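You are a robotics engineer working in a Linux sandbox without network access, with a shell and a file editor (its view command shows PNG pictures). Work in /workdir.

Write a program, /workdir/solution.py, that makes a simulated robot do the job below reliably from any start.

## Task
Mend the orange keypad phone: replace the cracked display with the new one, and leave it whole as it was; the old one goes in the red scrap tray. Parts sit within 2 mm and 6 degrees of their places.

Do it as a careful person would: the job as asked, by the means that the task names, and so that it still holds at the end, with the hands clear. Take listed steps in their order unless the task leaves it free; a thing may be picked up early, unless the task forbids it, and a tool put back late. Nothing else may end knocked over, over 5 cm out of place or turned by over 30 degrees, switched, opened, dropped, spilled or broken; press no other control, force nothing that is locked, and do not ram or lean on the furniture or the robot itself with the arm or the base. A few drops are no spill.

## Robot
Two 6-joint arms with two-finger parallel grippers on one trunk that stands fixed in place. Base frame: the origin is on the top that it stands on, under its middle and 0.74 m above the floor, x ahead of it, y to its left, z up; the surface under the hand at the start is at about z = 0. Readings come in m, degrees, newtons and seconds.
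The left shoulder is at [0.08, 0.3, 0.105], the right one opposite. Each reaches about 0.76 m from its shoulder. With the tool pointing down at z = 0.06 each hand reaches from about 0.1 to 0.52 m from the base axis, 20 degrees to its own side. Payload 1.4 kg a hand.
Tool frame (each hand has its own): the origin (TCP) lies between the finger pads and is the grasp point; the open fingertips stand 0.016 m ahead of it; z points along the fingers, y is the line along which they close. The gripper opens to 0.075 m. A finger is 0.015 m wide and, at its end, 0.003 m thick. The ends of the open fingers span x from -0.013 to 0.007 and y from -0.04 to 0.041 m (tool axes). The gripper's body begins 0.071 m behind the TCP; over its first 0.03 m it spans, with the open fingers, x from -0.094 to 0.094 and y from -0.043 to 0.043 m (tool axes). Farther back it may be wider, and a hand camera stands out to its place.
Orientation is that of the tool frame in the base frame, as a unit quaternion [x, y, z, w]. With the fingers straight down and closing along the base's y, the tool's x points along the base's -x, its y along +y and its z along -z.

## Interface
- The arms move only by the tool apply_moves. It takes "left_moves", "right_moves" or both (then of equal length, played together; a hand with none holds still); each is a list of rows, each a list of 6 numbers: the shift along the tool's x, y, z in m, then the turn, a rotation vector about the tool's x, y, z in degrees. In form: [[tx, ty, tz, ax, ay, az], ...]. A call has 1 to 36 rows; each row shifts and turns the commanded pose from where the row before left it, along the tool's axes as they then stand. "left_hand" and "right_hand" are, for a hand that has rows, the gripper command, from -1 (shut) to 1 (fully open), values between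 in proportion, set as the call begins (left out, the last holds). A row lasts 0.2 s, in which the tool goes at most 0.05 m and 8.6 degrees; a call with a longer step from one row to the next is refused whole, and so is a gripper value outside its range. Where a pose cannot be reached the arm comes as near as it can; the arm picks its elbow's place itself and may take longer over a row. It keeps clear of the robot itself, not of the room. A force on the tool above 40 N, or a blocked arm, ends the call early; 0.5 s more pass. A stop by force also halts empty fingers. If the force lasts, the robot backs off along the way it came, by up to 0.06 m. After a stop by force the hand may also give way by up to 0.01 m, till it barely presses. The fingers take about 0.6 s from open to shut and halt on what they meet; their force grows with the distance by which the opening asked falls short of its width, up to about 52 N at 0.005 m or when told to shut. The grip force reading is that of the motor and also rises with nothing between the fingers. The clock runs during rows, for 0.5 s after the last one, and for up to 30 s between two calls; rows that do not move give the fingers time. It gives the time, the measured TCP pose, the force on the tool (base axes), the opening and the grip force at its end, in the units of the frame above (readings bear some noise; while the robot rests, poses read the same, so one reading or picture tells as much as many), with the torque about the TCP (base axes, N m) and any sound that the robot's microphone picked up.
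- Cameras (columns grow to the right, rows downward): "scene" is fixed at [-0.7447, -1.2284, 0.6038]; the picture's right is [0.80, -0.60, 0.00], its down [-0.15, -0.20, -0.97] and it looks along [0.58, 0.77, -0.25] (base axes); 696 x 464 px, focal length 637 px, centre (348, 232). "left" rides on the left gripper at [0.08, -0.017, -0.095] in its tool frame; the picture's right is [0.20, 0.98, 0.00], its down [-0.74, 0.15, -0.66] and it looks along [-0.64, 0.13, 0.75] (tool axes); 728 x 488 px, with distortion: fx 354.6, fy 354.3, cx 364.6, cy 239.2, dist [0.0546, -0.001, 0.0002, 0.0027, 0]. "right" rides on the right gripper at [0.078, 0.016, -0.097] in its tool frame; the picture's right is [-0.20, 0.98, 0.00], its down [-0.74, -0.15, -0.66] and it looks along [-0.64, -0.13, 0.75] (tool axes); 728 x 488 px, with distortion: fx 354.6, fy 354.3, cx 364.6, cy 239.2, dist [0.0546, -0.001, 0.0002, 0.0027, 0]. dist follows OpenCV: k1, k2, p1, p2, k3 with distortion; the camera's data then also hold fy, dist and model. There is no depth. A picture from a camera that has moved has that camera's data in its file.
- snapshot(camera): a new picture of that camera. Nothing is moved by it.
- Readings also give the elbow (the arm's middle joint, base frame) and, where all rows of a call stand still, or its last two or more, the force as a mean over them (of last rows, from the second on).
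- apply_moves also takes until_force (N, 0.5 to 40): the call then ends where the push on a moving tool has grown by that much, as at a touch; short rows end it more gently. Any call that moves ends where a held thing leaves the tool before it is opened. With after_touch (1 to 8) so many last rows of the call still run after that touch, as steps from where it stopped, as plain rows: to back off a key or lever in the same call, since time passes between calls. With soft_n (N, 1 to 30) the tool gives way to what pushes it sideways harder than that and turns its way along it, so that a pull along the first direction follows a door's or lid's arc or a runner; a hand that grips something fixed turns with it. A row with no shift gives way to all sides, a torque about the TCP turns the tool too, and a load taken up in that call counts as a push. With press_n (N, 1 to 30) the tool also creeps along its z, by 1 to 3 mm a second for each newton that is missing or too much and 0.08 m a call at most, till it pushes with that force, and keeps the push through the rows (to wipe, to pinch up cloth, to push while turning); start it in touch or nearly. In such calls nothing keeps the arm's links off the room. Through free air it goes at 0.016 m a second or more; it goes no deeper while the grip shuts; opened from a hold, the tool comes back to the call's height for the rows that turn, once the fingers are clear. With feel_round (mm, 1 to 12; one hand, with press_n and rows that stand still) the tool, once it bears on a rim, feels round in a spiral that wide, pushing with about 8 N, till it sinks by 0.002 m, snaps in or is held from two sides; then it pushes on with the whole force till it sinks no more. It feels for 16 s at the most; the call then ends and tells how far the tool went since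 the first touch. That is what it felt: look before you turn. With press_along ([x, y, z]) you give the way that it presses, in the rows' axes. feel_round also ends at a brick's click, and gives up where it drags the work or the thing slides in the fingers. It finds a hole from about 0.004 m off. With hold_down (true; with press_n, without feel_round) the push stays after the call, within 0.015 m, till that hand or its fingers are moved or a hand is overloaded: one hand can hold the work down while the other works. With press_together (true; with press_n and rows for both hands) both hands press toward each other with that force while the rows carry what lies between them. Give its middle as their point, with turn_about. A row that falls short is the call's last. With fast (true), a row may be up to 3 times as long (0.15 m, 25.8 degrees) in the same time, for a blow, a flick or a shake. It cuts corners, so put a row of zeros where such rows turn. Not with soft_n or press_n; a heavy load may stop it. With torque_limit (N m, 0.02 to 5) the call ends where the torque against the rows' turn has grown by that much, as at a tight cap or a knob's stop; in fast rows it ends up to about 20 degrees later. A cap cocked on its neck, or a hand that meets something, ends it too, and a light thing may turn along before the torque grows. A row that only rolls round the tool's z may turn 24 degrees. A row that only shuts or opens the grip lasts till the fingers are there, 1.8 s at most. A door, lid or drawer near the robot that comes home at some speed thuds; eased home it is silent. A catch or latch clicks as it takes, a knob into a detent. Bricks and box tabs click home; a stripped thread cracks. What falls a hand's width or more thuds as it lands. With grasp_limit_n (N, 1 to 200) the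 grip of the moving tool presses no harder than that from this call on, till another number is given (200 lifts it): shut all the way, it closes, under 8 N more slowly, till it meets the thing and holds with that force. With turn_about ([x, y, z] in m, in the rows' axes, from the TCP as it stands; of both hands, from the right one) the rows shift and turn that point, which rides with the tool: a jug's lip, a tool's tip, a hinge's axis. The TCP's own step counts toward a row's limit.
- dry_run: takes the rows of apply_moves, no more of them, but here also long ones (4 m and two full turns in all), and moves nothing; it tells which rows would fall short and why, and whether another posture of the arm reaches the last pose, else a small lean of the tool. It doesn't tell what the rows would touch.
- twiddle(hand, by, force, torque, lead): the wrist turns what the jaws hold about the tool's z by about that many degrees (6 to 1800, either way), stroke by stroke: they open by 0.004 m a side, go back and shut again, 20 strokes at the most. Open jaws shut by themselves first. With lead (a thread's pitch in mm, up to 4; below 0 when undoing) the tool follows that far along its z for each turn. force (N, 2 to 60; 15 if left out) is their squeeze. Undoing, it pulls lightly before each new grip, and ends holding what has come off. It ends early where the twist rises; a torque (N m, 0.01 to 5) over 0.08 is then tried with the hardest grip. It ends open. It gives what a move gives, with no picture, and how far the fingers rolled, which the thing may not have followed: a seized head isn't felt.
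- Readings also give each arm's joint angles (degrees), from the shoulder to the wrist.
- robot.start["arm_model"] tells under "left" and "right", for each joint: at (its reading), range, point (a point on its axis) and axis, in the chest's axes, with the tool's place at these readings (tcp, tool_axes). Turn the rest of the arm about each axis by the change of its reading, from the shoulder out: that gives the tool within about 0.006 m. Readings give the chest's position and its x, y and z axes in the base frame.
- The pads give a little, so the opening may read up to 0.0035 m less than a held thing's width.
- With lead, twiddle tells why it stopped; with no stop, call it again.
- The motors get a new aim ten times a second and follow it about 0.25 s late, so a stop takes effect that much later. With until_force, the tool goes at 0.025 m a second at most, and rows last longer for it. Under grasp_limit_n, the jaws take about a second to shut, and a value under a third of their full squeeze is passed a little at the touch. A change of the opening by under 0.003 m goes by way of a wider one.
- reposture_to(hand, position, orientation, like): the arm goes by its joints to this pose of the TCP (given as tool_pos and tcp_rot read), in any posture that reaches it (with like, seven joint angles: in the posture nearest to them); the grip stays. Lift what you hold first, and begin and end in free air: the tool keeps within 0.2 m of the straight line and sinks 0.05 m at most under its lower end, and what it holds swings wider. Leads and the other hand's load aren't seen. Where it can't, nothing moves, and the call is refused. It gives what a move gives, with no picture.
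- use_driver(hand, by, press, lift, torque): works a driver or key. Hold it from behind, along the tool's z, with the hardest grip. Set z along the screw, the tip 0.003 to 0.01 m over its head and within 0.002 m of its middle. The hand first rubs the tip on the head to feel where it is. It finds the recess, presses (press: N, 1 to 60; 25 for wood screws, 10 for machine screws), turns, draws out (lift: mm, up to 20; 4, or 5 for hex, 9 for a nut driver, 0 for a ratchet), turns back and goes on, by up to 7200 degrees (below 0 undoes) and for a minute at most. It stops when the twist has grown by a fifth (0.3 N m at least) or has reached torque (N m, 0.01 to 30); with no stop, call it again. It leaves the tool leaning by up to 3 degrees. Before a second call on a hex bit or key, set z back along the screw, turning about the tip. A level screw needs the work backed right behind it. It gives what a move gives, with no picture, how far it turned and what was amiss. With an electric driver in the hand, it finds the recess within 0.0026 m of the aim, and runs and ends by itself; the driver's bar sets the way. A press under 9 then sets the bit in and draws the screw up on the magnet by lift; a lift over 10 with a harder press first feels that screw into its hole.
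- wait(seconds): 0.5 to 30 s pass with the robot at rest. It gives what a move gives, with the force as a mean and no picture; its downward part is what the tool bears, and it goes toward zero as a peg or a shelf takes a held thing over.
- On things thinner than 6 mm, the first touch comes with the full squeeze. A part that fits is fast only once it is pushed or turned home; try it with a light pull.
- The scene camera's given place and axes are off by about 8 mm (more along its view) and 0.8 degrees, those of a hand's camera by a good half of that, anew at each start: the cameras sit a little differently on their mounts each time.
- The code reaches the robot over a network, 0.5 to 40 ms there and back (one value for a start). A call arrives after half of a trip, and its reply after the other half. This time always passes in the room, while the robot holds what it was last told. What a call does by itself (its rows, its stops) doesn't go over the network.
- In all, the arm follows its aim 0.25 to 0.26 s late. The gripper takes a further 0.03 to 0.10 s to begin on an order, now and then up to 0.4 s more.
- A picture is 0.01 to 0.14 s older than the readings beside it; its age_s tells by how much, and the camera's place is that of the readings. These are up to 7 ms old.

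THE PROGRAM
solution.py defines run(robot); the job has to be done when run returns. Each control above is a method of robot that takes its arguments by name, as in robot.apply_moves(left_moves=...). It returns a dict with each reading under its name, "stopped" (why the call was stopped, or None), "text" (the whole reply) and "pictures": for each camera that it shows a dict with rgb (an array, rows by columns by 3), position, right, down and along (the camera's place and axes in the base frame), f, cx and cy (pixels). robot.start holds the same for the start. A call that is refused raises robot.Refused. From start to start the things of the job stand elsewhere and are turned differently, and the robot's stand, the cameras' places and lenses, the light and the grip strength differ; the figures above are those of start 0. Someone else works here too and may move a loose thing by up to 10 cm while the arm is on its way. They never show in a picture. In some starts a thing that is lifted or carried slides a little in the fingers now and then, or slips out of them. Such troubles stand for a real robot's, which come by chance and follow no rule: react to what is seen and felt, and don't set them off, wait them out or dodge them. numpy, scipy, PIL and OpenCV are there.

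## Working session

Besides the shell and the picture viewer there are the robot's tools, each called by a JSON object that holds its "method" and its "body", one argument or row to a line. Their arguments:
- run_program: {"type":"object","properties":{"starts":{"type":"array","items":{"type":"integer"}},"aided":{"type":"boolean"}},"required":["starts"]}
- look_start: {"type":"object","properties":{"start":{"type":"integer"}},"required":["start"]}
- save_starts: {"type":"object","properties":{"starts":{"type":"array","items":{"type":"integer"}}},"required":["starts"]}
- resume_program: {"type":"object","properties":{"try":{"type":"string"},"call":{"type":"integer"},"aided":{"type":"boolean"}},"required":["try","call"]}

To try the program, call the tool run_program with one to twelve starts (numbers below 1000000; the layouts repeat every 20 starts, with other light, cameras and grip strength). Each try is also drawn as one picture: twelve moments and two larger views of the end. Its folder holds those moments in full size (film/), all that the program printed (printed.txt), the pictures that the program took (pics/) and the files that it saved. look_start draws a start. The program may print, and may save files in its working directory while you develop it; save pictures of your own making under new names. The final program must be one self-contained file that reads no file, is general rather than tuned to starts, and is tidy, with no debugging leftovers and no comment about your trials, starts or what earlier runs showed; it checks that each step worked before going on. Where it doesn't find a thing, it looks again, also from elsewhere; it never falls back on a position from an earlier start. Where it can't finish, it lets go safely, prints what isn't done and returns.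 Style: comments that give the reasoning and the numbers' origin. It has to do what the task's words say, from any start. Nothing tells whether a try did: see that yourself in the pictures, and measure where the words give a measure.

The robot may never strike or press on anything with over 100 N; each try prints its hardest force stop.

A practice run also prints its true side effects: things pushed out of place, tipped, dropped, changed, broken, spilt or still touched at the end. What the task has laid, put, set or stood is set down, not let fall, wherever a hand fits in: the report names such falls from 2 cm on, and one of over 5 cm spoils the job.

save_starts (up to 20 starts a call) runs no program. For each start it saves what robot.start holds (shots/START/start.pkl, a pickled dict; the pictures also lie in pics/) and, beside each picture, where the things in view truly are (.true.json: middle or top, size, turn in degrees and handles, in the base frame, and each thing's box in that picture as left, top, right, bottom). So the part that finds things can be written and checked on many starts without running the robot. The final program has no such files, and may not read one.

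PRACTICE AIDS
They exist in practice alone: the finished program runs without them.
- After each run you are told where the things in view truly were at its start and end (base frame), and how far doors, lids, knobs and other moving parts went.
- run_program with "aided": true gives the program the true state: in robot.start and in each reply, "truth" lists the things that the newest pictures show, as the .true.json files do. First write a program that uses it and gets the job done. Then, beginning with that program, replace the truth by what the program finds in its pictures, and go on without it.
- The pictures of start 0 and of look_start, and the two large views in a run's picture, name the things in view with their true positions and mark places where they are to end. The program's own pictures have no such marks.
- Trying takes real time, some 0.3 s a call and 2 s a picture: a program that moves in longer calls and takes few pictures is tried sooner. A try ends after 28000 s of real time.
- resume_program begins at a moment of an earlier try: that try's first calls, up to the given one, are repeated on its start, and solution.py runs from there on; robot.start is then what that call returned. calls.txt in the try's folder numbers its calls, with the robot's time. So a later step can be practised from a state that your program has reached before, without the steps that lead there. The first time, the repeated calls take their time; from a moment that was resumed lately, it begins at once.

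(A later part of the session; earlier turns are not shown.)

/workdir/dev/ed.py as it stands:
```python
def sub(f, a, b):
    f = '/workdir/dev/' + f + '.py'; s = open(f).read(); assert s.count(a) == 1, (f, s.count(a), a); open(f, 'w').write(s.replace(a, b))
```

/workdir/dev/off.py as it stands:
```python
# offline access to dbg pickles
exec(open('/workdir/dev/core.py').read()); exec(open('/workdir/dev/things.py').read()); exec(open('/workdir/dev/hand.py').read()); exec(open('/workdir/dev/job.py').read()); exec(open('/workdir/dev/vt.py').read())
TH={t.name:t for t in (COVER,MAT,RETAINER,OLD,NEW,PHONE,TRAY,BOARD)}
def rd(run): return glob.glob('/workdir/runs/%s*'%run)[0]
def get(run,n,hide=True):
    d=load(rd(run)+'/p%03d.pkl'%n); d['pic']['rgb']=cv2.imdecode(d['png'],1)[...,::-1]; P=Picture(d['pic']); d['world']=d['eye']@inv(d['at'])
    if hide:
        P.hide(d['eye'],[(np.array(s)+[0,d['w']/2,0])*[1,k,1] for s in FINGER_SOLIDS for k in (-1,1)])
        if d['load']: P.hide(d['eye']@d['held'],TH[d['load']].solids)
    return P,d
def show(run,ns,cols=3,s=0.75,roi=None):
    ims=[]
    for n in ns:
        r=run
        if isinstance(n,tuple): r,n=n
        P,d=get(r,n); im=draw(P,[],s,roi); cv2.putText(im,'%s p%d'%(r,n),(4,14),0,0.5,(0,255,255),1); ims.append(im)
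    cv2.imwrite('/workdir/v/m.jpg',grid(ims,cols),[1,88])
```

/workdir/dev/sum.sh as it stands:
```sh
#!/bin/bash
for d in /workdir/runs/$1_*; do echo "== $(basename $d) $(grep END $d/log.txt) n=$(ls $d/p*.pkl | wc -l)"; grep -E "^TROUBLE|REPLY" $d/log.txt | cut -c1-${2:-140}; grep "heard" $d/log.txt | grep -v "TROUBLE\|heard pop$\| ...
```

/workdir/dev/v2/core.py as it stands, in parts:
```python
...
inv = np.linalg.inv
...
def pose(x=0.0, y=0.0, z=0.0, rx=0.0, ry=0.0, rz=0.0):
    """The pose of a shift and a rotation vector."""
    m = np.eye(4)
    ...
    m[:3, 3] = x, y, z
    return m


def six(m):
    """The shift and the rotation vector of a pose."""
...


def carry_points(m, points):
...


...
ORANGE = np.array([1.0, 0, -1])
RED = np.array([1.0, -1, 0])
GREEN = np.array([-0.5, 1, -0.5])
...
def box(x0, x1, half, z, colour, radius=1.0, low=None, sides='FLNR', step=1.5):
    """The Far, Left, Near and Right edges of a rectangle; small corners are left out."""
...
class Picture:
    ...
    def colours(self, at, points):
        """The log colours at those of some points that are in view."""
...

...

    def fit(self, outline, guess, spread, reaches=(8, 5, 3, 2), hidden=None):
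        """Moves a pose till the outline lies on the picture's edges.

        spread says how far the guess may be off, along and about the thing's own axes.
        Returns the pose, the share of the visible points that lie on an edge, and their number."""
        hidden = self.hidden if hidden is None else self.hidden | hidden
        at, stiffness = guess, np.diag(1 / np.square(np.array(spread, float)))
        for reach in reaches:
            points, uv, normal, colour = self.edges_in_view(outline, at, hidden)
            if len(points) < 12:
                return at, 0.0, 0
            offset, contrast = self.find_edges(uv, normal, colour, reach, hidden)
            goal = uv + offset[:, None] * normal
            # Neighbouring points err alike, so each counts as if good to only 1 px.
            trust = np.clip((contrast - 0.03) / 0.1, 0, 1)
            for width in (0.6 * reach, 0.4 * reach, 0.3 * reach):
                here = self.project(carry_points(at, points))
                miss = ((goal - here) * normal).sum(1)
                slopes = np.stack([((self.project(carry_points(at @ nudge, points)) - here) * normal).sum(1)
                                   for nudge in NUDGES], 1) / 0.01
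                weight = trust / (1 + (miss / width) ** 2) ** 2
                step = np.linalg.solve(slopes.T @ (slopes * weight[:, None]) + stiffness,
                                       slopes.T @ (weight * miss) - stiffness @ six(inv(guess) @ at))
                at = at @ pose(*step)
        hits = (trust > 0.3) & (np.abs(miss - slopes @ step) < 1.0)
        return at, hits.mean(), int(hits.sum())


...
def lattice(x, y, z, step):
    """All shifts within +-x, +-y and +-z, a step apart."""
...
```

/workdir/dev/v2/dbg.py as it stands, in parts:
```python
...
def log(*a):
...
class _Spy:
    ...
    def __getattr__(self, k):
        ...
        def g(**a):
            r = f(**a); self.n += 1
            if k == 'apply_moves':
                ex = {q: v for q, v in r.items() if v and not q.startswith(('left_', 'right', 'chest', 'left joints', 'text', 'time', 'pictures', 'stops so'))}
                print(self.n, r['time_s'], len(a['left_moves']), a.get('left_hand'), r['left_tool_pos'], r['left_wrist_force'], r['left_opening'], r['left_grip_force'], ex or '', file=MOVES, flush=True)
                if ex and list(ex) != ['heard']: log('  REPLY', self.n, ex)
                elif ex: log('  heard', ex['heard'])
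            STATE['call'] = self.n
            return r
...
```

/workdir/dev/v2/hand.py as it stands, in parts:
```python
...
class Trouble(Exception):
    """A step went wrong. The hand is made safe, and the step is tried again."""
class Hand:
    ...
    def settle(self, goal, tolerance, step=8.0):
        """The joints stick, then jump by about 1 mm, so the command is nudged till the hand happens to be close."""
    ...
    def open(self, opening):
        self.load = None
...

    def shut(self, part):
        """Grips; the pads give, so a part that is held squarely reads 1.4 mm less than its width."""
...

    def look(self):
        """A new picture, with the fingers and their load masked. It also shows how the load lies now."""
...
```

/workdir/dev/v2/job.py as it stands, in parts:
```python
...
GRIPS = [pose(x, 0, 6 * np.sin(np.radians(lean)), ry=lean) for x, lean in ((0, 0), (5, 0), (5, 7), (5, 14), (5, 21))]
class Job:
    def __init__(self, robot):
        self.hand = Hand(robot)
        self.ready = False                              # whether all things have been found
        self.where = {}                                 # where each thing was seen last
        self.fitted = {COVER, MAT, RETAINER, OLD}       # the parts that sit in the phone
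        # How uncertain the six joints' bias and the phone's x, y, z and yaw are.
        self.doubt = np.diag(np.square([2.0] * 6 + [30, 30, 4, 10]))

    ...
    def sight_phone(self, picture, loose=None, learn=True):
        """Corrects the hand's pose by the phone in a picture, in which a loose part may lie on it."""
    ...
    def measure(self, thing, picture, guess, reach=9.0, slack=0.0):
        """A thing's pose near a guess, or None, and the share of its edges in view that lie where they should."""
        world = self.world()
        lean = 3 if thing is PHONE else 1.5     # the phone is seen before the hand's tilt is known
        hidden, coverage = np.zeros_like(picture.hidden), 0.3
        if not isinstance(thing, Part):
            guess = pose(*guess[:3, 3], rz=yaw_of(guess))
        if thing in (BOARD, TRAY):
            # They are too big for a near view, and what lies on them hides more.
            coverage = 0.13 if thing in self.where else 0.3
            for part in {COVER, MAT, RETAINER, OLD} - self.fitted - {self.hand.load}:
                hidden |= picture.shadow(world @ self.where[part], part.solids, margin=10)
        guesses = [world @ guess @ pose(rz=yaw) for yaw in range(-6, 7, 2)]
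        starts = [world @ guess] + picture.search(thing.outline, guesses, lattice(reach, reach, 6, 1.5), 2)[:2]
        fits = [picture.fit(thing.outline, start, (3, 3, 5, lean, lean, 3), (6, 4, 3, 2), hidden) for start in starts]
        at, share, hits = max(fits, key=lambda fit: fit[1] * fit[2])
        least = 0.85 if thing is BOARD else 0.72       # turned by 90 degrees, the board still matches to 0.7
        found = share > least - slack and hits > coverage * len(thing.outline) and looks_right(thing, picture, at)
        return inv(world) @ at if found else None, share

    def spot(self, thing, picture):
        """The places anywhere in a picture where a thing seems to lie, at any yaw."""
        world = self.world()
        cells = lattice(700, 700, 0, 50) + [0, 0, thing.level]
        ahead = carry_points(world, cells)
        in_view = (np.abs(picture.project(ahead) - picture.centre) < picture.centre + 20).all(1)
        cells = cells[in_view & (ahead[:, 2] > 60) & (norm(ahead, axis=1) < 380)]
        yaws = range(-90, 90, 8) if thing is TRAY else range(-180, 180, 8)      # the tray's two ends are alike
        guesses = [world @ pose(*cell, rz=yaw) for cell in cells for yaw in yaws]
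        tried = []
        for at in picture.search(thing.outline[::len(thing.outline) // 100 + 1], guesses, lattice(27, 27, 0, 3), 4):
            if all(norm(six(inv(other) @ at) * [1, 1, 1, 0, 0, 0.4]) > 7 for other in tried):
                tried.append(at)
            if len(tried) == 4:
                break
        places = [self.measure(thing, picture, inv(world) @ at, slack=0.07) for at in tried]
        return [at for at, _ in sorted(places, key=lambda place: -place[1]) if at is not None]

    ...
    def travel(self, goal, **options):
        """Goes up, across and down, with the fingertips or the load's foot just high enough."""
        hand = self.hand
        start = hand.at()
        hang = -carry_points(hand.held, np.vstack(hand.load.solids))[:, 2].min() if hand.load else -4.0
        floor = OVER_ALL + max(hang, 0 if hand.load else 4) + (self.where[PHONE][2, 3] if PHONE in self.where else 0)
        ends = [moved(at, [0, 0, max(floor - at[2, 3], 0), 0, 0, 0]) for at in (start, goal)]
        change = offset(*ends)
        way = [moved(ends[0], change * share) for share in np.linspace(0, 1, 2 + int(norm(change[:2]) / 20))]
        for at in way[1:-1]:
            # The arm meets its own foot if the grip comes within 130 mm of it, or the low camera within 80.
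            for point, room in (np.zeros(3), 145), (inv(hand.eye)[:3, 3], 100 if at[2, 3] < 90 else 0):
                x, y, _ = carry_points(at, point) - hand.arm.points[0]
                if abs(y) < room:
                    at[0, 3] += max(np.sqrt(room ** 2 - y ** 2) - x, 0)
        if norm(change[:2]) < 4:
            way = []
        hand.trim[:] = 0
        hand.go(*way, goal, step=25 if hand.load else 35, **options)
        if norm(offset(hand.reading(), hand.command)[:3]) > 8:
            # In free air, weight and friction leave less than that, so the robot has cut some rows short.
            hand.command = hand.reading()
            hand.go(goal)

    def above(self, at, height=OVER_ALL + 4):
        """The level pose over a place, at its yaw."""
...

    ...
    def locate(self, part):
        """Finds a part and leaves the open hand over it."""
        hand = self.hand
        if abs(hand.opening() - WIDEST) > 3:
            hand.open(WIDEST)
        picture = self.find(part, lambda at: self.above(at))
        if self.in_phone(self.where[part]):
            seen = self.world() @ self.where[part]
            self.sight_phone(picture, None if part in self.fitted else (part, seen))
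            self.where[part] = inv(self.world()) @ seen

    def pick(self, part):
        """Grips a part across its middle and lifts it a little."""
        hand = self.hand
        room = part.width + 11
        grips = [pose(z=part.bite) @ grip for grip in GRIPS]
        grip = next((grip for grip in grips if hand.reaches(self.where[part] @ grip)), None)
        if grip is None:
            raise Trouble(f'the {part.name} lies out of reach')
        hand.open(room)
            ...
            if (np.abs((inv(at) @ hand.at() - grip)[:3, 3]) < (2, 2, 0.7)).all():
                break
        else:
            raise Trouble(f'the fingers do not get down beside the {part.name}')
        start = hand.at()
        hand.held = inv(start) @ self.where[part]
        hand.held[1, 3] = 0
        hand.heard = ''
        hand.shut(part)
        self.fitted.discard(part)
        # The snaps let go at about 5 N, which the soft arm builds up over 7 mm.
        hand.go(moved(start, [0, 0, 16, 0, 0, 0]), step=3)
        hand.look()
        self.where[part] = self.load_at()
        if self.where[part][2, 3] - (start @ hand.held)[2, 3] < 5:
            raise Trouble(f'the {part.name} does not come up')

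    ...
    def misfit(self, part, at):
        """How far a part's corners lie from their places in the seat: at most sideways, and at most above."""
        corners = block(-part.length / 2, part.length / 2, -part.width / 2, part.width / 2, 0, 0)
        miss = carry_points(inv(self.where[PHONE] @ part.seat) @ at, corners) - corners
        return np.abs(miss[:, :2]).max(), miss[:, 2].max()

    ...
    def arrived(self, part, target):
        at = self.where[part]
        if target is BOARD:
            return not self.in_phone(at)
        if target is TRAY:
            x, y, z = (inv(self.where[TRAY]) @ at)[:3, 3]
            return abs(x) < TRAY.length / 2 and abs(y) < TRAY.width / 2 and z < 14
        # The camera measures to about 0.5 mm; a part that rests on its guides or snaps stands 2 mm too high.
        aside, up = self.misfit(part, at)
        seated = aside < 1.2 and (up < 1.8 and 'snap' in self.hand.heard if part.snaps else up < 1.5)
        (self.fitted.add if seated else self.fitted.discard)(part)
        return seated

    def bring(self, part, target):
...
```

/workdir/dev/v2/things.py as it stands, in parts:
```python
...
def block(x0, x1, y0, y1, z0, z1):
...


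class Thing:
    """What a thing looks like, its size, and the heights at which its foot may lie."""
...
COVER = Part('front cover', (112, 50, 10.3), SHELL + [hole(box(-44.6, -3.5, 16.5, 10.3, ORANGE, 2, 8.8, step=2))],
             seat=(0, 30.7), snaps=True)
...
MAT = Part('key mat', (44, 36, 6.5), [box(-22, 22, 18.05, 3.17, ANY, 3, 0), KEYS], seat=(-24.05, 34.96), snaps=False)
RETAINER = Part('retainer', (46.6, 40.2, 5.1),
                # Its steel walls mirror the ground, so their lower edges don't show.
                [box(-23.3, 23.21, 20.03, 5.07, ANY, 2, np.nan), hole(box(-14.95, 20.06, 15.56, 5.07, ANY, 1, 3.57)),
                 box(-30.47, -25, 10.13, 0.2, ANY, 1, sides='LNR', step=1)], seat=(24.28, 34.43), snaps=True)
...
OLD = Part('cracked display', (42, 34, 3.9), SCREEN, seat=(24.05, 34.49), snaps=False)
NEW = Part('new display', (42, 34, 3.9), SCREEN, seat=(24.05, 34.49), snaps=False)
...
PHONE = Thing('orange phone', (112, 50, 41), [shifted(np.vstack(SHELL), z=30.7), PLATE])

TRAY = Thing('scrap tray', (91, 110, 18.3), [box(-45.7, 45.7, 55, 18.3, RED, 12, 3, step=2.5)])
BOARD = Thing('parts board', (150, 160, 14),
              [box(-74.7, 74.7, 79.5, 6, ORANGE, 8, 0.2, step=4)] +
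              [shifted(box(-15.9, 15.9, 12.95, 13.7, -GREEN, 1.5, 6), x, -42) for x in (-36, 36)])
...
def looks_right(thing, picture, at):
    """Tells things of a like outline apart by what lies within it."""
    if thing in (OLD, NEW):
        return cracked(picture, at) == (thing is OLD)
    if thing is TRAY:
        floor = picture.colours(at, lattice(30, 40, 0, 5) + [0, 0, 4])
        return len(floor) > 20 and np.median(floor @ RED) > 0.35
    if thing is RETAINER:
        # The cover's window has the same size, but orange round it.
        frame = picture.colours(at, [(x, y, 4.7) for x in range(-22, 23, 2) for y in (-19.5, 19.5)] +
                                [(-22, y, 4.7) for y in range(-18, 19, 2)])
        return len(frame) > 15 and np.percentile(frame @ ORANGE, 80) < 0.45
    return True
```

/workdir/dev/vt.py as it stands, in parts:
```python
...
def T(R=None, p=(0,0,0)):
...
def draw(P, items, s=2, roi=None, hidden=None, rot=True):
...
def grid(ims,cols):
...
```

```bash
cd /workdir; cat > dev/pert.py <<'E'
import re,glob,sys,numpy as np
np.set_printoptions(precision=1,suppress=True,linewidth=200)
def arr(s): return np.array(s.split(),float)
for f in sorted(sum([glob.glob('/workdir/runs/%s_*/log.txt'%r) for r in sys.argv[1:]],[])):
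    last=None; step=''; out=[]
    for l in open(f):
        if l.startswith('bring'): step=' '.join(l.split()[4:])
        if l.startswith('  shut'): last=None
        if ' held ' in l:
            h=arr(re.findall(r'\[(.*?)\]',l)[-1])
            if last is not None and (np.abs(h-last)>[1.0,.8,1.0,2,2.5,2]).any(): out.append('%s %s slid %s'%(step,l.split()[0],h-last))
            last=h
        if ' measure ' in l and step and 'None' in l: out.append(step+' '+l.strip()[:70])
    if out: print('==',f.split('/')[3]); print('\n'.join(out[:8]))
E
python3 dev/pert.py 026 027 028 | cut -c1-130
```

```text
== 026_start5
cracked display scrap tray p27 measure scrap tray 0.70/0.55 guess [  70.  -147.9   -2.5    1. ] N
cracked display scrap tray p28 measure scrap tray 0.50/0.36 guess [  79.3 -162.3   -2.5  -91.6] N
cracked display scrap tray p28 measure scrap tray 0.50/0.36 guess [  81.  -163.1   -2.5   84.4] N
cracked display scrap tray p28 measure scrap tray 0.49/0.36 guess [  47.4 -150.3   -2.5   -3.6] N
cracked display scrap tray p29 measure scrap tray 0.72/0.56 guess [  71.2 -151.8    0.4   -0.1] N
cracked display scrap tray p30 measure scrap tray 0.49/0.36 guess [  79.2 -167.3   -2.5  -91.6] N
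cracked display scrap tray p30 measure scrap tray 0.49/0.36 guess [  81.  -163.1   -2.5   84.4] N
cracked display scrap tray p30 measure scrap tray 0.47/0.33 guess [  65.6 -148.2   -2.5   12.4] N
== 027_start24
cracked display scrap tray p26 measure scrap tray 0.70/0.54 guess [  70.5 -155.3   -4.4    0.2] N
cracked display scrap tray p27 measure scrap tray 0.43/0.34 guess [  79.9 -165.5   -2.4  -90.3] N
cracked display scrap tray p27 measure scrap tray 0.43/0.34 guess [  81.2 -164.1   -2.4   85.7] N
cracked display scrap tray p28 measure scrap tray 0.70/0.55 guess [  72.1 -152.4    0.5   -0. ] N
cracked display scrap tray p29 measure scrap tray 0.70/0.53 guess [  67.9 -152.4    0.5   -0.2] N
cracked display scrap tray p30 measure scrap tray 0.47/0.36 guess [  82.9 -163.5   -2.4  -90.3] N
cracked display scrap tray p30 measure scrap tray 0.49/0.36 guess [  81.7 -163.    -2.4   85.7] N
== 027_start26
retainer orange phone p41 slid [-0.4  0.4 -3.6  0.6 10.7  0.8]
retainer orange phone p42 slid [ 0.8  0.  -2.1  0.2  1.3  0.1]
retainer orange phone p43 slid [-1.1 -0.1  6.3  0.2 -6.6 -0.3]
retainer orange phone p49 slid [ 0.3  0.  -0.1 -0.2  3.1 -0.3]
retainer orange phone p57 slid [-1.3  0.3 -1.3  0.1  5.6  0.8]
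retainer orange phone p58 slid [ 2.1 -0.1  0.5  0.1 -4.  -0.2]
retainer orange phone p59 slid [-1.1 -0.1  1.3  0.2  0.9 -0.3]
retainer orange phone p64 slid [-0.2  0.   0.7 -0.3  2.6  0.2]
== 027_start29
cracked display scrap tray p25 measure scrap tray 0.61/0.47 guess [  64.1 -151.8   -0.7   -1.7] N
cracked display scrap tray p26 measure scrap tray 0.61/0.50 guess [  73.5 -152.7   -3.1   -1.6] N
cracked display scrap tray p26 measure scrap tray 0.48/0.28 guess [  65.2 -163.8   -3.1  -89.6] N
cracked display scrap tray p26 measure scrap tray 0.49/0.27 guess [  63.7 -163.    -3.1   86.4] N
cracked display scrap tray p26 measure scrap tray 0.71/0.33 guess [246.8 -86.4  -3.1   6.4] None 
cracked display scrap tray p27 measure scrap tray 0.42/0.21 guess [  56.2 -164.1   -3.1   78.4] N
cracked display scrap tray p28 measure scrap tray 0.61/0.43 guess [  70.9 -166.4  -10.4   90.2] N
cracked display scrap tray p29 measure scrap tray 0.58/0.41 guess [  69.7 -165.7   -9.   -89.8] N
== 027_start30
front cover orange phone p44 measure front cover 0.30/0.30 guess [-16.6 219.9   4.9   1.5] None
front cover orange phone p45 measure front cover 0.58/0.54 guess [  8.6 179.1   5.6 179.5] None
front cover orange phone p45 measure front cover 0.45/0.35 guess [-43.1 178.8   5.6  -4.5] None
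== 028_start26
front cover orange phone p46 measure front cover 0.33/0.33 guess [-11.1 224.7   5.5  -0.4] None
front cover orange phone p47 measure front cover 0.52/0.50 guess [   9.3  166.2    7.5 -179.4] 
front cover orange phone p47 measure front cover 0.39/0.37 guess [ 35.9 138.2   7.5  92.6] None
front cover orange phone p47 measure front cover 0.57/0.45 guess [  62.3  166.7    7.5 -179.4] 
== 028_start32
cracked display scrap tray p23 measure cracked display 1.00/1.00 guess [ -53.9 -103.1    4.8   27
cracked display scrap tray p23 measure cracked display 0.69/0.69 guess [ -50.5  -99.6    4.8 -149
cracked display scrap tray p23 measure cracked display 0.57/0.57 guess [ -48.6 -102.3    4.8  115
== 028_start33
front cover orange phone p45 measure front cover 0.39/0.37 guess [-16.1 219.3   4.2   1.7] None
front cover orange phone p46 measure front cover 0.58/0.53 guess [ -3.2 171.6   5.5 179.8] None
front cover orange phone p46 measure front cover 0.56/0.34 guess [-55.4 175.1   5.5  -4.2] None
front cover orange phone p46 measure front cover 0.35/0.35 guess [ 11.9 215.5   5.5 179.8] None
== 028_start35
front cover orange phone p48 measure front cover 0.30/0.29 guess [-15.5 220.7   4.9   1.1] None
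front cover orange phone p49 measure front cover 0.63/0.55 guess [ -8.3 165.4   6.3 179.9] None
front cover orange phone p49 measure front cover 0.63/0.55 guess [-16.3 165.5   6.3 179.9] None
== 028_start40
cracked display scrap tray p23 measure scrap tray 0.70/0.54 guess [  74.6 -152.9   -4.    -0.9] N
cracked display scrap tray p24 measure scrap tray 0.54/0.41 guess [  76.4 -151.6   -2.4   -9.4] N
cracked display scrap tray p24 measure scrap tray 0.59/0.38 guess [  83.  -165.7   -2.4   86.6] N
cracked display scrap tray p24 measure scrap tray 0.45/0.35 guess [  84.6 -136.4   -2.4  -89.4] N
```

```bash
cd /workdir; python3 - <<'E'
exec(open('/workdir/dev/ed.py').read())
sub('dbg',"'pictures', 'stops so'))","'pictures', 'stops so', 'head'))")
E
sed -i 's/grep -E "^TROUBLE|REPLY" $d\/log.txt/grep -E "^TROUBLE|REPLY" $d\/log.txt | grep -v "head pan" | head -12/; s/grep -v "TROUBLE\\|heard pop/grep -v "head pan\\|TROUBLE\\|heard pop/' dev/sum.sh
grep -h "measure scrap tray" runs/027_start29/log.txt runs/028_start40/log.txt| grep -v "None" | cut -c1-150;  cat > /tmp/a.py <<'E'
exec(open('/workdir/dev/off.py').read())
ims=[]
for r,n in (('027_start29',25),('028_start40',23),('027_start24',26),('028_start33',25)):
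    P,d=get(r,n); at=d['world']@d['where']['scrap tray']
    at2,sh,h=P.fit(TRAY.outline,at,(3,3,5,1.5,1.5,3),(8,6,4,3,2)); print(sh,h,six(inv(d['world'])@at2))
    ims.append(draw(P,[(TRAY.outline,at2)],1,None))
cv2.imwrite('/workdir/v/m.jpg',grid(ims,2),[1,88])
E
python3 /tmp/a.py
```

```text
  p3 measure scrap tray 0.97/0.79 guess [  71.3 -154.5   -2.9   -0.5] [  70.8 -150.8   -0.5   -0.5    0.6   -0.6] hand [-103.5  148.4  112.5    0.4   
  p3 measure scrap tray 0.86/0.69 guess [  63.7 -153.7   -2.9   15.5] [  70.8 -151.3   -0.4    0.8    0.4    0.4] hand [-100.4  153.1  109.5   -0.8   
  p27 measure scrap tray 0.72/0.47 guess [  73.5 -152.7   -3.1   -1.6] [  72.7 -151.5   -0.2   -1.8    3.    -1.4] hand [-6.8 34.9 44.4  2.  -2.9  1.8
  p27 measure scrap tray 0.74/0.37 guess [  68.2 -163.8   -3.1  -89.6] [  69.7 -165.7   -9.    -0.2   -0.6  -89.8] hand [-50.1  -0.3  52.8   0.3   0.8
  p27 measure scrap tray 0.75/0.38 guess [  66.7 -163.2   -3.1   86.4] [  70.9 -166.4  -10.4   -0.7    0.3   90.2] hand [ 50.7   1.5  54.3   0.9  -0.4
  p30 measure scrap tray 0.74/0.56 guess [  72.7 -151.5   -0.2   -1.4] [  73.1 -151.2    1.1    1.7    0.3    0.1] hand [-2.3  0.  44.8 -2.1 -1.  -0.8
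  p3 measure scrap tray 1.00/0.67 guess [  66.8 -150.    -1.    -1.2] [  72.2 -152.1   -2.6   -0.8    0.3   -0.6] hand [-104.6  150.2  116.7    0.9   
  p3 measure scrap tray 1.00/0.67 guess [  76.8 -151.3   -1.    -9.2] [  72.3 -152.2   -2.8   -0.8    0.3   -0.6] hand [-104.8  150.1  117.1    1.    
  p3 measure scrap tray 1.00/0.67 guess [  65.4 -159.2   -1.     6.8] [  72.3 -152.2   -2.7   -0.8    0.3   -0.6] hand [-104.6  150.2  116.9    0.9   
  p24 measure scrap tray 0.79/0.60 guess [  70.4 -149.4   -2.4   -1.4] [  72.5 -150.     0.1    0.7    0.6    0.1] hand [-0.2 -1.8 45.2 -0.5 -0.4  0.4
  p25 measure scrap tray 0.86/0.65 guess [  72.5 -150.     0.1    0.1] [  72.9 -150.2    3.2   -0.4    0.4    0.1] hand [-0.4  0.4 42.2  0.8  0.  -0.3
0.5175438596491229 59 [395.017  82.543   3.244   0.994  -1.851  -1.937]
0.7033898305084746 83 [280.686  38.286   5.347   0.07    0.514  -0.522]
0.6722689075630253 80 [396.975  87.22    2.938   2.589  -0.069   0.15 ]
0.88 110 [321.211  34.772   2.568  -0.339   1.533  -0.058]
```

View /workdir/v/m.jpg

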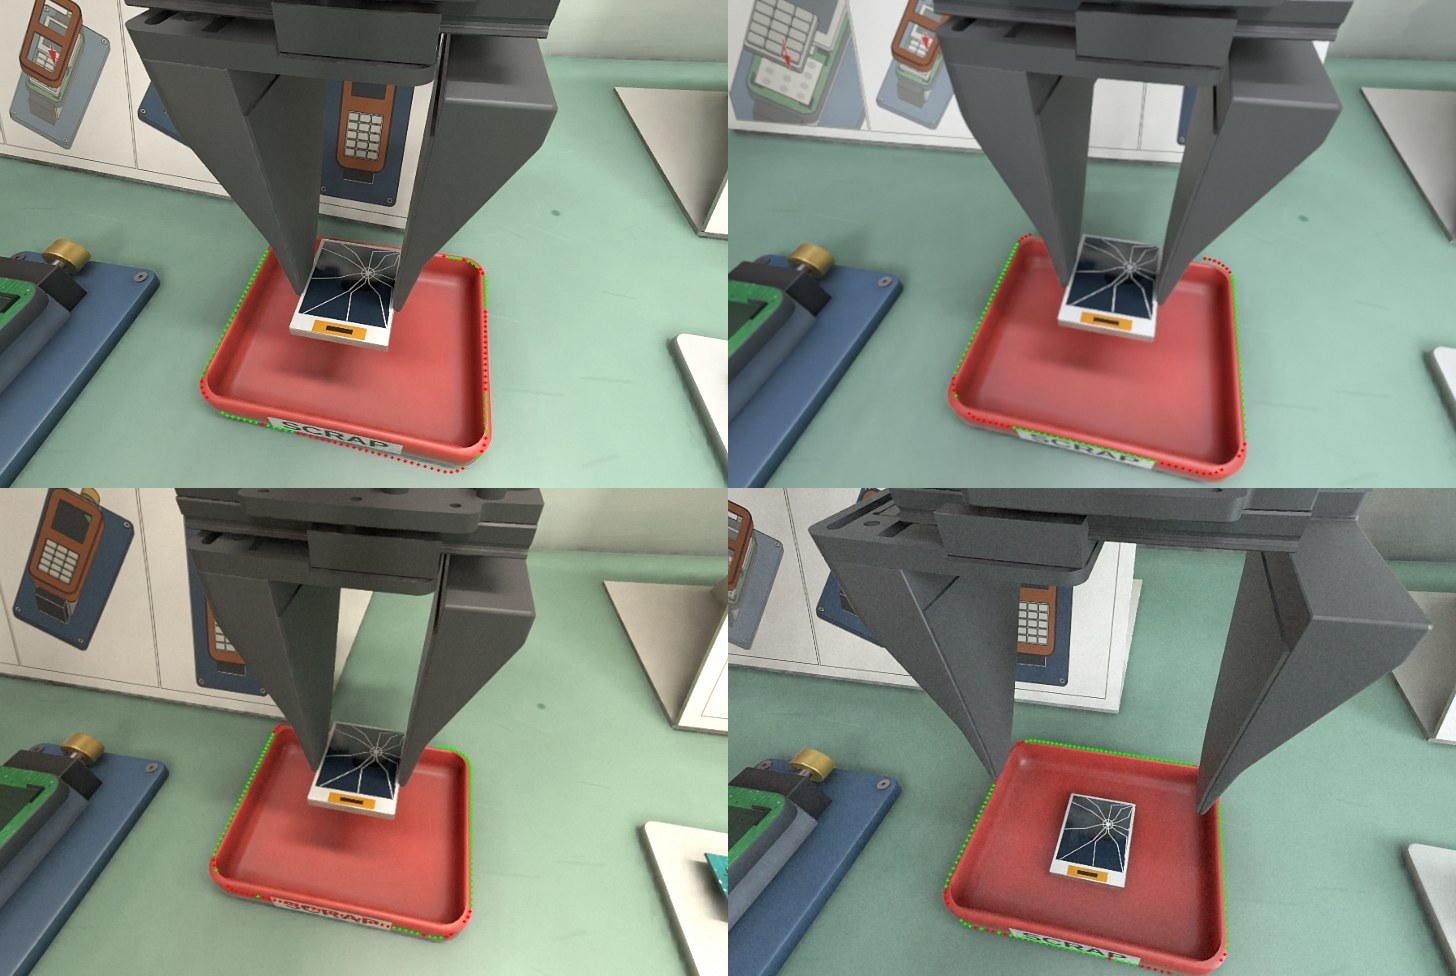

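```bash
cd /workdir; cat >> dev/off.py <<'E'
import re,types
class FakeJob(Job):
    def __init__(s,d):
        s.d=d; s.where={TH[k]:v.copy() for k,v in d['where'].items()}; s.fitted={TH[k] for k in d['fitted']}
        s.hand=types.SimpleNamespace(load=TH.get(d['load']),eye=d['eye'],held=d['held']); s.seen=None
    def world(s): return s.d['world']
    def learn(s,grip,lasting=True): s.seen=s.hand.eye@inv(grip)
def logs(*runs): return sorted(sum([glob.glob('/workdir/runs/%s_*/log.txt'%r) for r in runs],[]))
def pmap(f,xs):
    import multiprocessing as mp
    cv2.setNumThreads(1)
    with mp.get_context('fork').Pool() as p: return p.map(f,xs)
E
nproc; python3 - <<'E'
exec(open('/workdir/dev/ed.py').read())
sub('core','''    def fit(self, outline, guess, spread, reaches=(8, 5, 3, 2), hidden=None):
        """Moves a pose till the outline lies on the picture's edges.

        spread says how far the guess may be off, along and about the thing's own axes.
        Returns the pose, the share of the visible points that lie on an edge, and their number."""''','''    def fit(self, outline, guess, spread, reaches=(8, 5, 3, 2), hidden=None):
        """Moves a pose till the outline lies on the picture's edges, sought within ever shorter reaches (px).

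        spread says how far the guess may be off, along and about the thing's own axes. Returns the pose,
        the share of the visible points that lie within half the last reach of an edge, and their number."""''')
sub('core','''np.abs(miss - slopes @ step) < 1.0)''','''np.abs(miss - slopes @ step) < reaches[-1] / 2)''')
sub('things','''TRAY = Thing('scrap tray', (91, 110, 18.3), [box(-45.7, 45.7, 55, 18.3, RED, 12, 3, step=2.5)])
''','''TRAY = Thing('scrap tray', (91, 110, 18.3), [box(-45.7, 45.7, 55, 18.3, RED, 12, 3, step=2.5)])
TRAY.outline[np.abs(TRAY.outline[:, 1]) < 27, 9] = np.nan      # a white label hides the foot of a long wall
''')
sub('job','''        hidden, coverage = np.zeros_like(picture.hidden), 0.3
''','''        hidden, coverage, reaches = np.zeros_like(picture.hidden), 0.3, (6, 4, 3, 2)
''')
sub('job','''            # They are too big for a near view, and what lies on them hides more.
            coverage = 0.13 if thing in self.where else 0.3
''','''            # Their edges are rounded, they are too big for a near view, and what lies on them hides more.
            coverage, reaches = 0.13 if thing in self.where else 0.3, (8, 6, 4)
''')
sub('job','''(3, 3, 5, lean, lean, 3), (6, 4, 3, 2), hidden)''','''(3, 3, 5, lean, lean, 3), reaches, hidden)''')
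E
cat > dev/t_tray.py <<'E'
exec(open('/workdir/dev/off.py').read())
np.set_printoptions(precision=2,suppress=True,linewidth=200)
import sys
jobs=[]
for f in logs('026','027','028'):
    run=f.split('/')[3]; seen=set()
    for l in open(f):
        m=re.match(r'  p(\d+) measure (scrap tray|parts board)',l)
        if m and (m[1],m[2]) not in seen: seen.add((m[1],m[2])); jobs.append((run,int(m[1]),m[2]))
def one(j):
    P,d=get(j[0],j[1]); J=FakeJob(d); t=TH[j[2]]
    if t not in J.where or j[1]<8: return None
    at,sh=J.measure(t,P,J.where[t],reach=12)
    wr=max(J.measure(t,P,J.where[t]@pose(x,y,0,0,0,rz),reach=12)[1]*(J.measure(t,P,J.where[t]@pose(x,y,0,0,0,rz),reach=12)[0] is not None) for x,y,rz in ((35,0,0),(0,35,0),(0,0,90)))
    return j,sh,at is not None,wr,None if at is None else six(inv(J.where[t])@at)
R=[r for r in pmap(one,jobs) if r]
for n in ('scrap tray','parts board'):
    print(n,np.sort([r[1] for r in R if r[0][2]==n])[:25], 'false',np.sort([r[3] for r in R if r[0][2]==n])[::-1][:25])
for r in R:
    if not r[2] or np.abs(r[4]).max()>8: print(r)
E
python3 dev/t_tray.py
```

```text
2
scrap tray [0.89 0.89 0.9  0.92 0.93 0.93 0.93 0.93 0.93 0.94 0.94 0.94 0.94 0.95 0.95 0.95 0.95 0.95 0.96 0.96 0.96 0.96 0.96 0.96 0.96] false [0.75 0.   0.   0.   0.   0.   0.   0.   0.   0.   0.   0.   0.   0.   0.   0.   0.   0.   0.   0.   0.   0.   0.   0.   0.  ]
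parts board [0.   0.   0.63 0.8  0.97 0.98 0.98 0.98 0.98 0.98 0.99 0.99 0.99 0.99 0.99 0.99 0.99 0.99 0.99 0.99 0.99 0.99 0.99 0.99 0.99] false [1.   1.   1.   0.97 0.97 0.96 0.95 0.94 0.94 0.93 0.93 0.91 0.89 0.88 0.88 0.88 0.86 0.85 0.   0.   0.   0.   0.   0.   0.  ]
(('026_start5', 12, 'parts board'), np.float64(0.9895287958115183), True, np.float64(0.0), array([13.69, -1.69, -1.57, -0.11, -0.14, -0.36]))
(('027_start26', 11, 'parts board'), np.float64(0.9897435897435898), True, np.float64(0.0), array([-7.9 , 10.17, -0.24,  0.72,  0.19,  0.91]))
(('027_start26', 96, 'parts board'), np.float64(0.631578947368421), False, np.float64(0.0), None)
(('027_start26', 98, 'parts board'), 0.0, False, np.float64(0.0), None)
(('027_start26', 99, 'parts board'), 0.0, False, 0.0, None)
(('027_start26', 100, 'parts board'), np.float64(0.8), False, np.float64(0.0), None)
(('027_start27', 12, 'parts board'), np.float64(0.9766081871345029), True, np.float64(0.0), array([-12.69,   6.11,  -0.36,   0.6 ,   0.74,   2.02]))
(('027_start30', 24, 'scrap tray'), np.float64(0.9611650485436893), True, np.float64(0.0), array([-9.12, -2.3 ,  2.45,  0.66,  0.28, -0.9 ]))
(('027_start31', 24, 'scrap tray'), np.float64(0.9659090909090909), True, np.float64(0.0), array([-13.  ,  -1.1 ,   3.02,   1.02,  -0.04,  -1.49]))
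(('028_start26', 11, 'parts board'), np.float64(0.995), True, np.float64(0.0), array([-7.79, 10.2 ,  0.49,  1.06,  0.19,  1.03]))
(('028_start26', 26, 'scrap tray'), np.float64(0.9801980198019802), True, np.float64(0.0), array([-3.76,  9.77,  5.86, -1.45,  2.25,  0.89]))
(('028_start35', 27, 'scrap tray'), np.float64(0.9662921348314607), True, np.float64(0.0), array([-8.67, -1.88,  2.11,  0.82, -0.33, -0.68]))
(('028_start37', 13, 'parts board'), np.float64(1.0), True, np.float64(0.0), array([-11.86,   5.31,   0.53,   1.76,   0.61,   0.32]))
(('028_start39', 28, 'scrap tray'), np.float64(0.9659090909090909), True, np.float64(0.0), array([-12.61,   2.45,   2.45,  -2.22,  -0.8 ,  -1.63]))
(('028_start45', 12, 'parts board'), np.float64(0.9946236559139785), True, np.float64(0.875), array([11.75,  0.63, -1.39,  0.08,  0.23, -0.57]))
```

```bash
cd /workdir; for r in 027_start30 028_start26 028_start33 028_start35; do grep -A8 "bring.*front cover orange phone" runs/$r/log.txt | grep -v "None" | grep measure | tail -1 | cut -c1-140; done; cat > /tmp/a.py <<'E'
exec(open('/workdir/dev/off.py').read())
show(None,[('027_start30',44),('027_start30',45),('028_start26',46),('028_start26',47),('028_start33',46),('028_start35',49)],3,0.7)
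E
python3 /tmp/a.py
```

```text
  p46 measure front cover 0.96/0.96 guess [  8.9 178.9   4.8  -0.3] [  9.  177.8   4.8   0.7   0.2  -0.4] hand [-1.5  2.4 50.  -0.5 -0.7 -0.
  p48 measure front cover 0.92/0.92 guess [ 10.8 165.3   5.6   1.2] [  9.1 164.8   6.2   0.2   0.3   1.5] hand [ 1.9  1.1 47.9 -0.  -0.5 -0.
  p47 measure front cover 0.93/0.88 guess [ -3.4 171.6   4.1  -2.3] [ -3.7 170.6   4.7   0.9   0.2  -2.2] hand [-0.5  1.4 48.1 -0.6 -0.3 -0.
  p49 measure front cover 0.96/0.83 guess [-16.  166.6   6.3  -4.1] [ -8.5 166.3   4.9   0.1   0.6  -0.7] hand [ -9.7  48.9 108.5  -0.3  -0.
```

View /workdir/v/m.jpg

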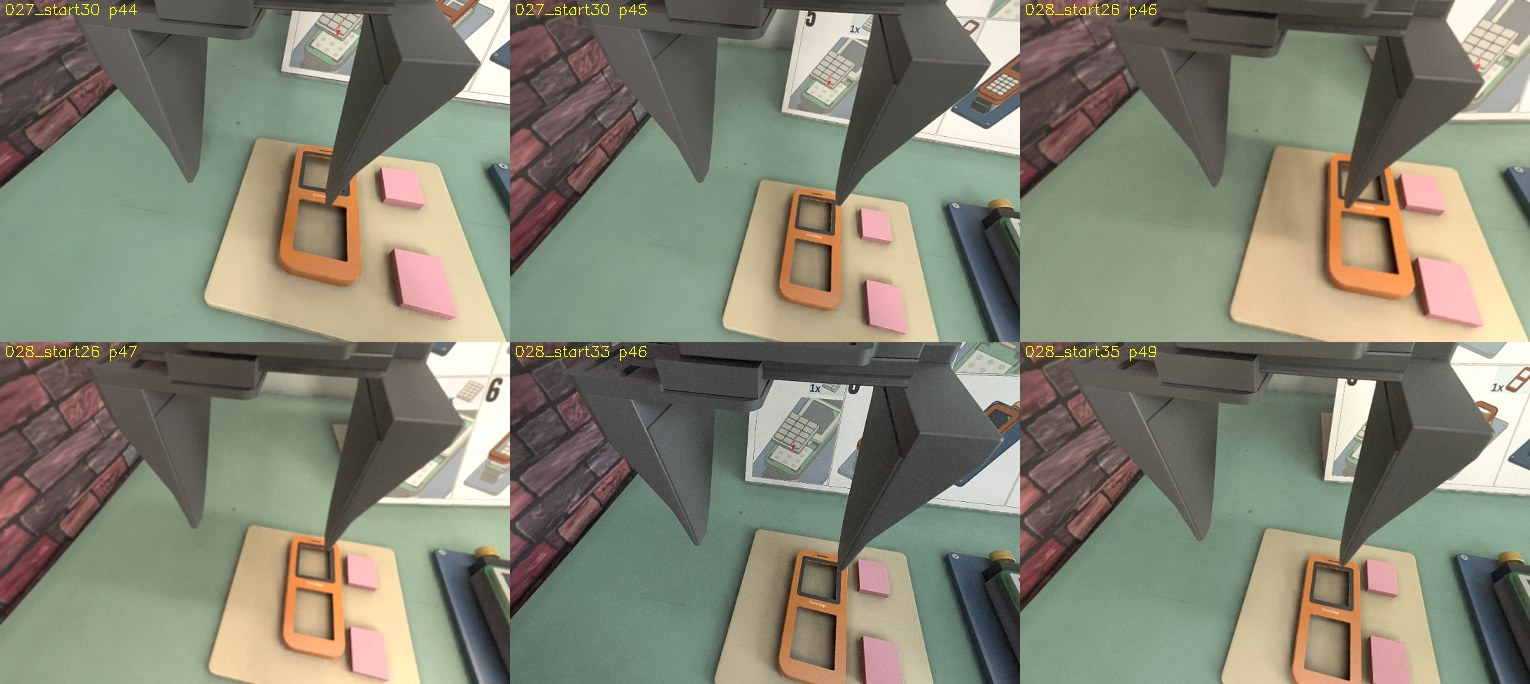

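```bash
cd /workdir; cat > dev/t_ref.py <<'E'
exec(open('/workdir/dev/off.py').read())
np.set_printoptions(precision=1,suppress=True,linewidth=220)
def corners(part,a,b):
    c=block(-part.length/2,part.length/2,-part.width/2,part.width/2,0,0); m=carry_points(inv(a)@b,c)-c
    return np.abs(m[:,:2]).max(), m[:,2].max()
def rel(run,n,part):
    P,d=get(run,n); J=FakeJob(d); at,sh=J.measure(part,P,J.where[part],reach=12)
    if at is None: return None
    J.fitted.discard(part); seen=d['world']@at; J.sight_phone(P,(part,seen)); return inv(J.seen)@seen
def one(f):
    run=f.split('/')[3]; L=open(f).read().split('\n'); first={}; last={}; n=None
    for l in L:
        m=re.match(r'  p(\d+) measure (front cover|key mat|retainer|cracked display|new display)',l)
        if m and 'None' not in l: n=int(m[1]); first.setdefault(m[2],n)
        m=re.match(r'  misfit (\D+) [\d-].*FREE',l)
        if m: last[m[1]]=n
    out=[]
    for a,b in ((OLD,NEW),(RETAINER,RETAINER),(MAT,MAT),(COVER,COVER)):
        try: A=rel(run,first[a.name],a); B=rel(run,last[b.name],b); out.append(corners(b,b.seat,A)+corners(b,b.seat,B)+corners(b,A,B))
        except Exception as e: out.append([np.nan]*6)
    return out
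F=[f for f in logs('027','028') if '027_start26' not in f]
R=np.array(pmap(one,F)); print([f.split('/')[3][9:] for f in F])
for i,n in enumerate('disp ret mat cover'.split()):
    for j,k in enumerate(['before aside','before up','after aside','after up','diff aside','diff up']): print(n,'%-13s'%k,R[:,i,j])
E
python3 dev/t_ref.py
```

```text
['21', '24', '27', '28', '29', '30', '31', '26', '32', '33', '34', '35', '36', '37', '39', '40', '42', '43', '45']
disp before aside  [0.1 0.1 0.1 0.1 0.1 0.2 0.2 0.4 0.3 0.2 0.2 0.1 0.1 0.1 0.2 0.1 0.1 0.  0.3]
disp before up     [ 0.1 -0.1  0.   0.  -0.   0.4  0.4  0.6  0.6  0.4  0.6  0.3  0.1 -0.   0.3  0.1  0.3  0.1  0.5]
disp after aside   [0.3 0.5 0.3 0.3 0.4 0.3 0.2 0.2 0.1 0.2 0.2 0.2 0.4 0.3 0.3 0.3 0.6 0.4 0.1]
disp after up      [ 0.4 -0.1  0.4  0.2  0.1  0.4  0.3  0.5  0.8  0.7  0.3  0.3  0.  -0.1  0.1  0.2  0.5  0.2  0.5]
disp diff aside    [0.3 0.4 0.2 0.4 0.4 0.4 0.4 0.6 0.2 0.3 0.4 0.3 0.4 0.3 0.5 0.3 0.4 0.4 0.2]
disp diff up       [ 0.4 -0.   0.5  0.3  0.2  0.1 -0.1 -0.1  0.2  0.4 -0.1  0.1 -0.  -0.1 -0.1  0.1  0.2  0.2  0. ]
ret before aside  [0.2 0.3 0.1 0.3 0.4 0.1 0.2 0.5 0.2 0.3 0.1 0.2 0.1 0.1 0.2 0.1 0.2 0.2 0.2]
ret before up     [-0.3 -0.3 -0.4 -0.4 -0.6 -0.2  0.6  1.1 -0.1 -0.4  0.1 -0.3  0.2 -0.   0.5  0.1 -0.3 -0.3 -0.3]
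ret after aside   [0.4 0.4 0.8 0.4 0.6 0.1 0.3 0.5 0.3 0.5 0.2 0.2 0.2 0.4 0.2 0.1 0.4 0.3 0.3]
ret after up      [-0.5 -0.5  0.8 -0.5 -0.8 -0.2  0.5  0.9 -0.3 -0.5  0.1 -0.3  0.2 -0.3  0.5 -0.  -0.6 -0.3 -0.4]
ret diff aside    [0.2 0.1 0.6 0.1 0.3 0.2 0.2 0.2 0.2 0.1 0.2 0.1 0.1 0.4 0.1 0.1 0.2 0.1 0.1]
ret diff up       [-0.2  0.   1.3 -0.1 -0.3  0.1  0.1  0.1 -0.2 -0.1  0.1 -0.   0.1  0.   0.1  0.1 -0.1 -0.  -0. ]
mat before aside  [0.2 0.4 0.3 0.3 0.6 0.1 0.2 0.7 0.2 0.3 0.2 0.2 0.1 0.2 0.2 0.2 0.3 0.4 0.2]
mat before up     [ 0.  -0.5 -0.4 -0.2 -0.7  0.3  0.7  1.5  0.1 -0.1  0.3 -0.   0.3  0.1  0.6 -0.   0.  -0.3  0.2]
mat after aside   [0.5 0.7 0.5 0.4 0.7 0.3 0.3 0.9 0.5 0.3 0.2 0.2 0.1 0.2 0.3 0.2 0.6 0.4 0.5]
mat after up      [-0.1 -0.4  0.7 -0.   0.3  1.2  1.2  1.5  0.1 -0.2  0.6  0.   0.5  0.4  0.7  0.5 -0.  -0.1  0.3]
mat diff aside    [0.3 0.4 0.6 0.3 0.3 0.2 0.3 0.3 0.4 0.3 0.3 0.2 0.1 0.1 0.3 0.4 0.3 0.3 0.3]
mat diff up       [-0.1  0.1  1.2  0.2  1.   0.9  0.5  0.2  0.2 -0.   0.4  0.2  0.3  0.4  0.3  0.8 -0.1  0.3  0.2]
cover before aside  [0.2 0.3 0.3 0.3 0.4 0.2 0.2 0.4 0.2 0.2 0.1 0.2 0.1 0.1 0.3 0.1 0.2 0.2 0.1]
cover before up     [ 0.  -0.2 -0.1 -0.1 -0.2  0.   1.   1.5  0.   0.1  0.5 -0.   0.2  0.4  1.2  0.5  0.1 -0.   0.3]
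cover after aside   [0.2 0.2 0.4 0.3 0.5 0.3 0.4 0.4 0.1 0.3 0.4 0.3 0.3 0.3 0.2 0.3 0.4 0.3 0.4]
cover after up      [ 0.  -0.2  0.1  0.3 -0.1  0.   1.   1.7  0.   0.1  0.7  0.1  0.4  0.3  1.   0.6  0.5 -0.   0.5]
cover diff aside    [0.  0.1 0.5 0.4 0.3 0.5 0.2 0.1 0.1 0.2 0.3 0.4 0.3 0.3 0.4 0.4 0.3 0.3 0.3]
cover diff up       [-0.   0.1  0.2  0.4  0.1  0.   0.2  0.3  0.   0.4  0.3  0.2  0.2  0.2  0.2  0.2  0.5  0.4  0.3]
```

```bash
cd /workdir; cat > /tmp/e.py <<'E'
exec(open('/workdir/dev/ed.py').read())
sub('job','''        self.fitted = {COVER, MAT, RETAINER, OLD}       # the parts that sit in the phone
''','''        self.fitted = {COVER, MAT, RETAINER, OLD}       # the parts that sit in the phone
        self.homes = {}                                 # how each part was seen to sit before it came out
''')
sub('job','''            self.sight_phone(picture, None if part in self.fitted else (part, seen))
            self.where[part] = inv(self.world()) @ seen
''','''            self.fitted.discard(part)
            self.sight_phone(picture, (part, seen))
            self.where[part] = inv(self.world()) @ seen
            self.homes.setdefault(NEW if part is OLD else part, inv(self.where[PHONE]) @ self.where[part])
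''')
sub('job','''        hand.shut(part)
        self.fitted.discard(part)
''','''        hand.shut(part)
''')
sub('job','''        """How far a part's corners lie from their places in the seat: at most sideways, and at most above."""''',
'''        """How far a part's corners lie from their first places: at most sideways, and at most above.

        Both poses were measured alike, so the camera's own error (up to 1.5 mm in height) drops out."""''')
sub('job','''inv(self.where[PHONE] @ part.seat) @ at, corners) - corners''','''inv(self.where[PHONE] @ self.homes[part]) @ at, corners) - corners''')
sub('job','''        (self.fitted.add if seated else self.fitted.discard)(part)
        return seated
''','''        if seated:
            self.fitted.add(part)
        return seated
''')
# pick: descent split out, other grips when blocked
s=open('/workdir/dev/job.py').read()
a=s.index('    def pick('); b=s.index('        start = hand.at()\n        hand.held')
s=s[:a]+'''    def straddle(self, part, grip):
        """Lowers the open fingers to a grip on a part; tells whether they got there."""
        hand = self.hand
        self.travel(self.where[part] @ pose(z=part.height + 7) @ grip)
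        for _ in range(4):
            hand.settle(self.where[part] @ grip, (1.2, 1.2, 0.45))
            at, _ = self.measure(part, hand.look(), self.where[part], reach=3)
            if at is None:
                raise Trouble(f'the {part.name} is no longer between the fingers')
            self.where[part] = at
            miss = (inv(at) @ hand.at() - grip)[:3, 3]
            if (np.abs(miss) < (2, 2, 0.7)).all():
                return True
            if miss[2] > 3:
                break
        return False

    def pick(self, part):
        """Grips a part across its middle or, if something is in the fingers' way, beside it, and lifts it a little."""
        hand = self.hand
        hand.open(part.width + 11)
        for along in (0, 0.15, -0.15):
            grips = [pose(along * part.length, 0, part.bite) @ grip for grip in GRIPS]
            grip = next((grip for grip in grips if hand.reaches(self.where[part] @ grip)), None)
            if grip is not None and self.straddle(part, grip):
                break
        else:
            raise Trouble(f'the fingers do not get down beside the {part.name}')
'''+s[b:]
open('/workdir/dev/job.py','w').write(s)
sub('job','''        cells = lattice(700, 700, 0, 50) + [0, 0, thing.level]
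''','''        cells = lattice(700, 700, 0, 50) + [0, 0, thing.level]
        if isinstance(thing, Part) and self.ready:
            # One that has fallen may also lie on the phone.
            cells = np.vstack([cells, carry_points(self.where[PHONE], lattice(40, 0, 0, 40) + [0, 0, 37])])
''')
sub('things','''        # The cover's window has the same size, but orange round it.
        frame = picture.colours(at, [(x, y, 4.7) for x in range(-22, 23, 2) for y in (-19.5, 19.5)] +
                                [(-22, y, 4.7) for y in range(-18, 19, 2)])
        return len(frame) > 15 and np.percentile(frame @ ORANGE, 80) < 0.45
''','''        # The cover's window and the display's seat have the same size, but orange or green round them.
        frame = picture.colours(at, [(x, y, 4.7) for x in range(-22, 23, 2) for y in (-19, 19)] +
                                [(-22, y, 4.7) for y in range(-18, 19, 2)])
        return len(frame) > 15 and np.percentile(frame @ ORANGE, 80) < 0.45 and np.median(frame @ GREEN) < 0.2
''')
E
python3 /tmp/e.py; cat > /tmp/a.py <<'E'
exec(open('/workdir/dev/off.py').read())
np.set_printoptions(precision=2,suppress=True,linewidth=220)
def fr(P,at):
    f=P.colours(at,[(x, y, 4.7) for x in range(-22, 23, 2) for y in (-19, 19)]+[(-22, y, 4.7) for y in range(-18, 19, 2)]); return (np.percentile(f@ORANGE,80),np.median(f@GREEN)) if len(f)>15 else (np.nan,np.nan)
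def one(f):
    run=f.split('/')[3]; T=[];F=[]
    for l in open(f):
        m=re.match(r'  p(\d+) measure (retainer|cracked display)',l)
        if m and 'None' not in l:
            P,d=get(run,int(m[1])); J=FakeJob(d)
            if m[2]=='retainer':
                at,sh=J.measure(RETAINER,P,J.where[RETAINER])
                T.append(fr(P,d['world']@(J.where[RETAINER] if at is None else at))+(sh,at is not None))
            elif OLD in J.fitted:
                at,sh=J.measure(RETAINER,P,J.where[PHONE]@RETAINER.seat); F.append(fr(P,d['world']@J.where[PHONE]@RETAINER.seat)+(sh,at is not None))
    return T,F
R=pmap(one,[f for f in logs('027','028') if '027_start26' not in f]); T=np.vstack([r[0] for r in R]); F=np.vstack([r[1] for r in R])
print(len(T),np.nanpercentile(T,[0,5,50,95,100],axis=0)); print(len(F),np.nanpercentile(F,[0,5,50,95,100],axis=0))
E
python3 /tmp/a.py
```

```text
117 [[-0.    0.    0.88  1.  ]
 [ 0.02  0.01  0.93  1.  ]
 [ 0.1   0.03  0.98  1.  ]
 [ 0.21  0.05  1.    1.  ]
 [ 0.23  0.06  1.    1.  ]]
40 [[-0.04  0.31  0.73  0.  ]
 [-0.02  0.32  0.75  0.  ]
 [ 0.04  0.4   0.83  0.  ]
 [ 0.16  0.48  0.91  0.  ]
 [ 0.18  0.5   0.93  0.  ]]
```

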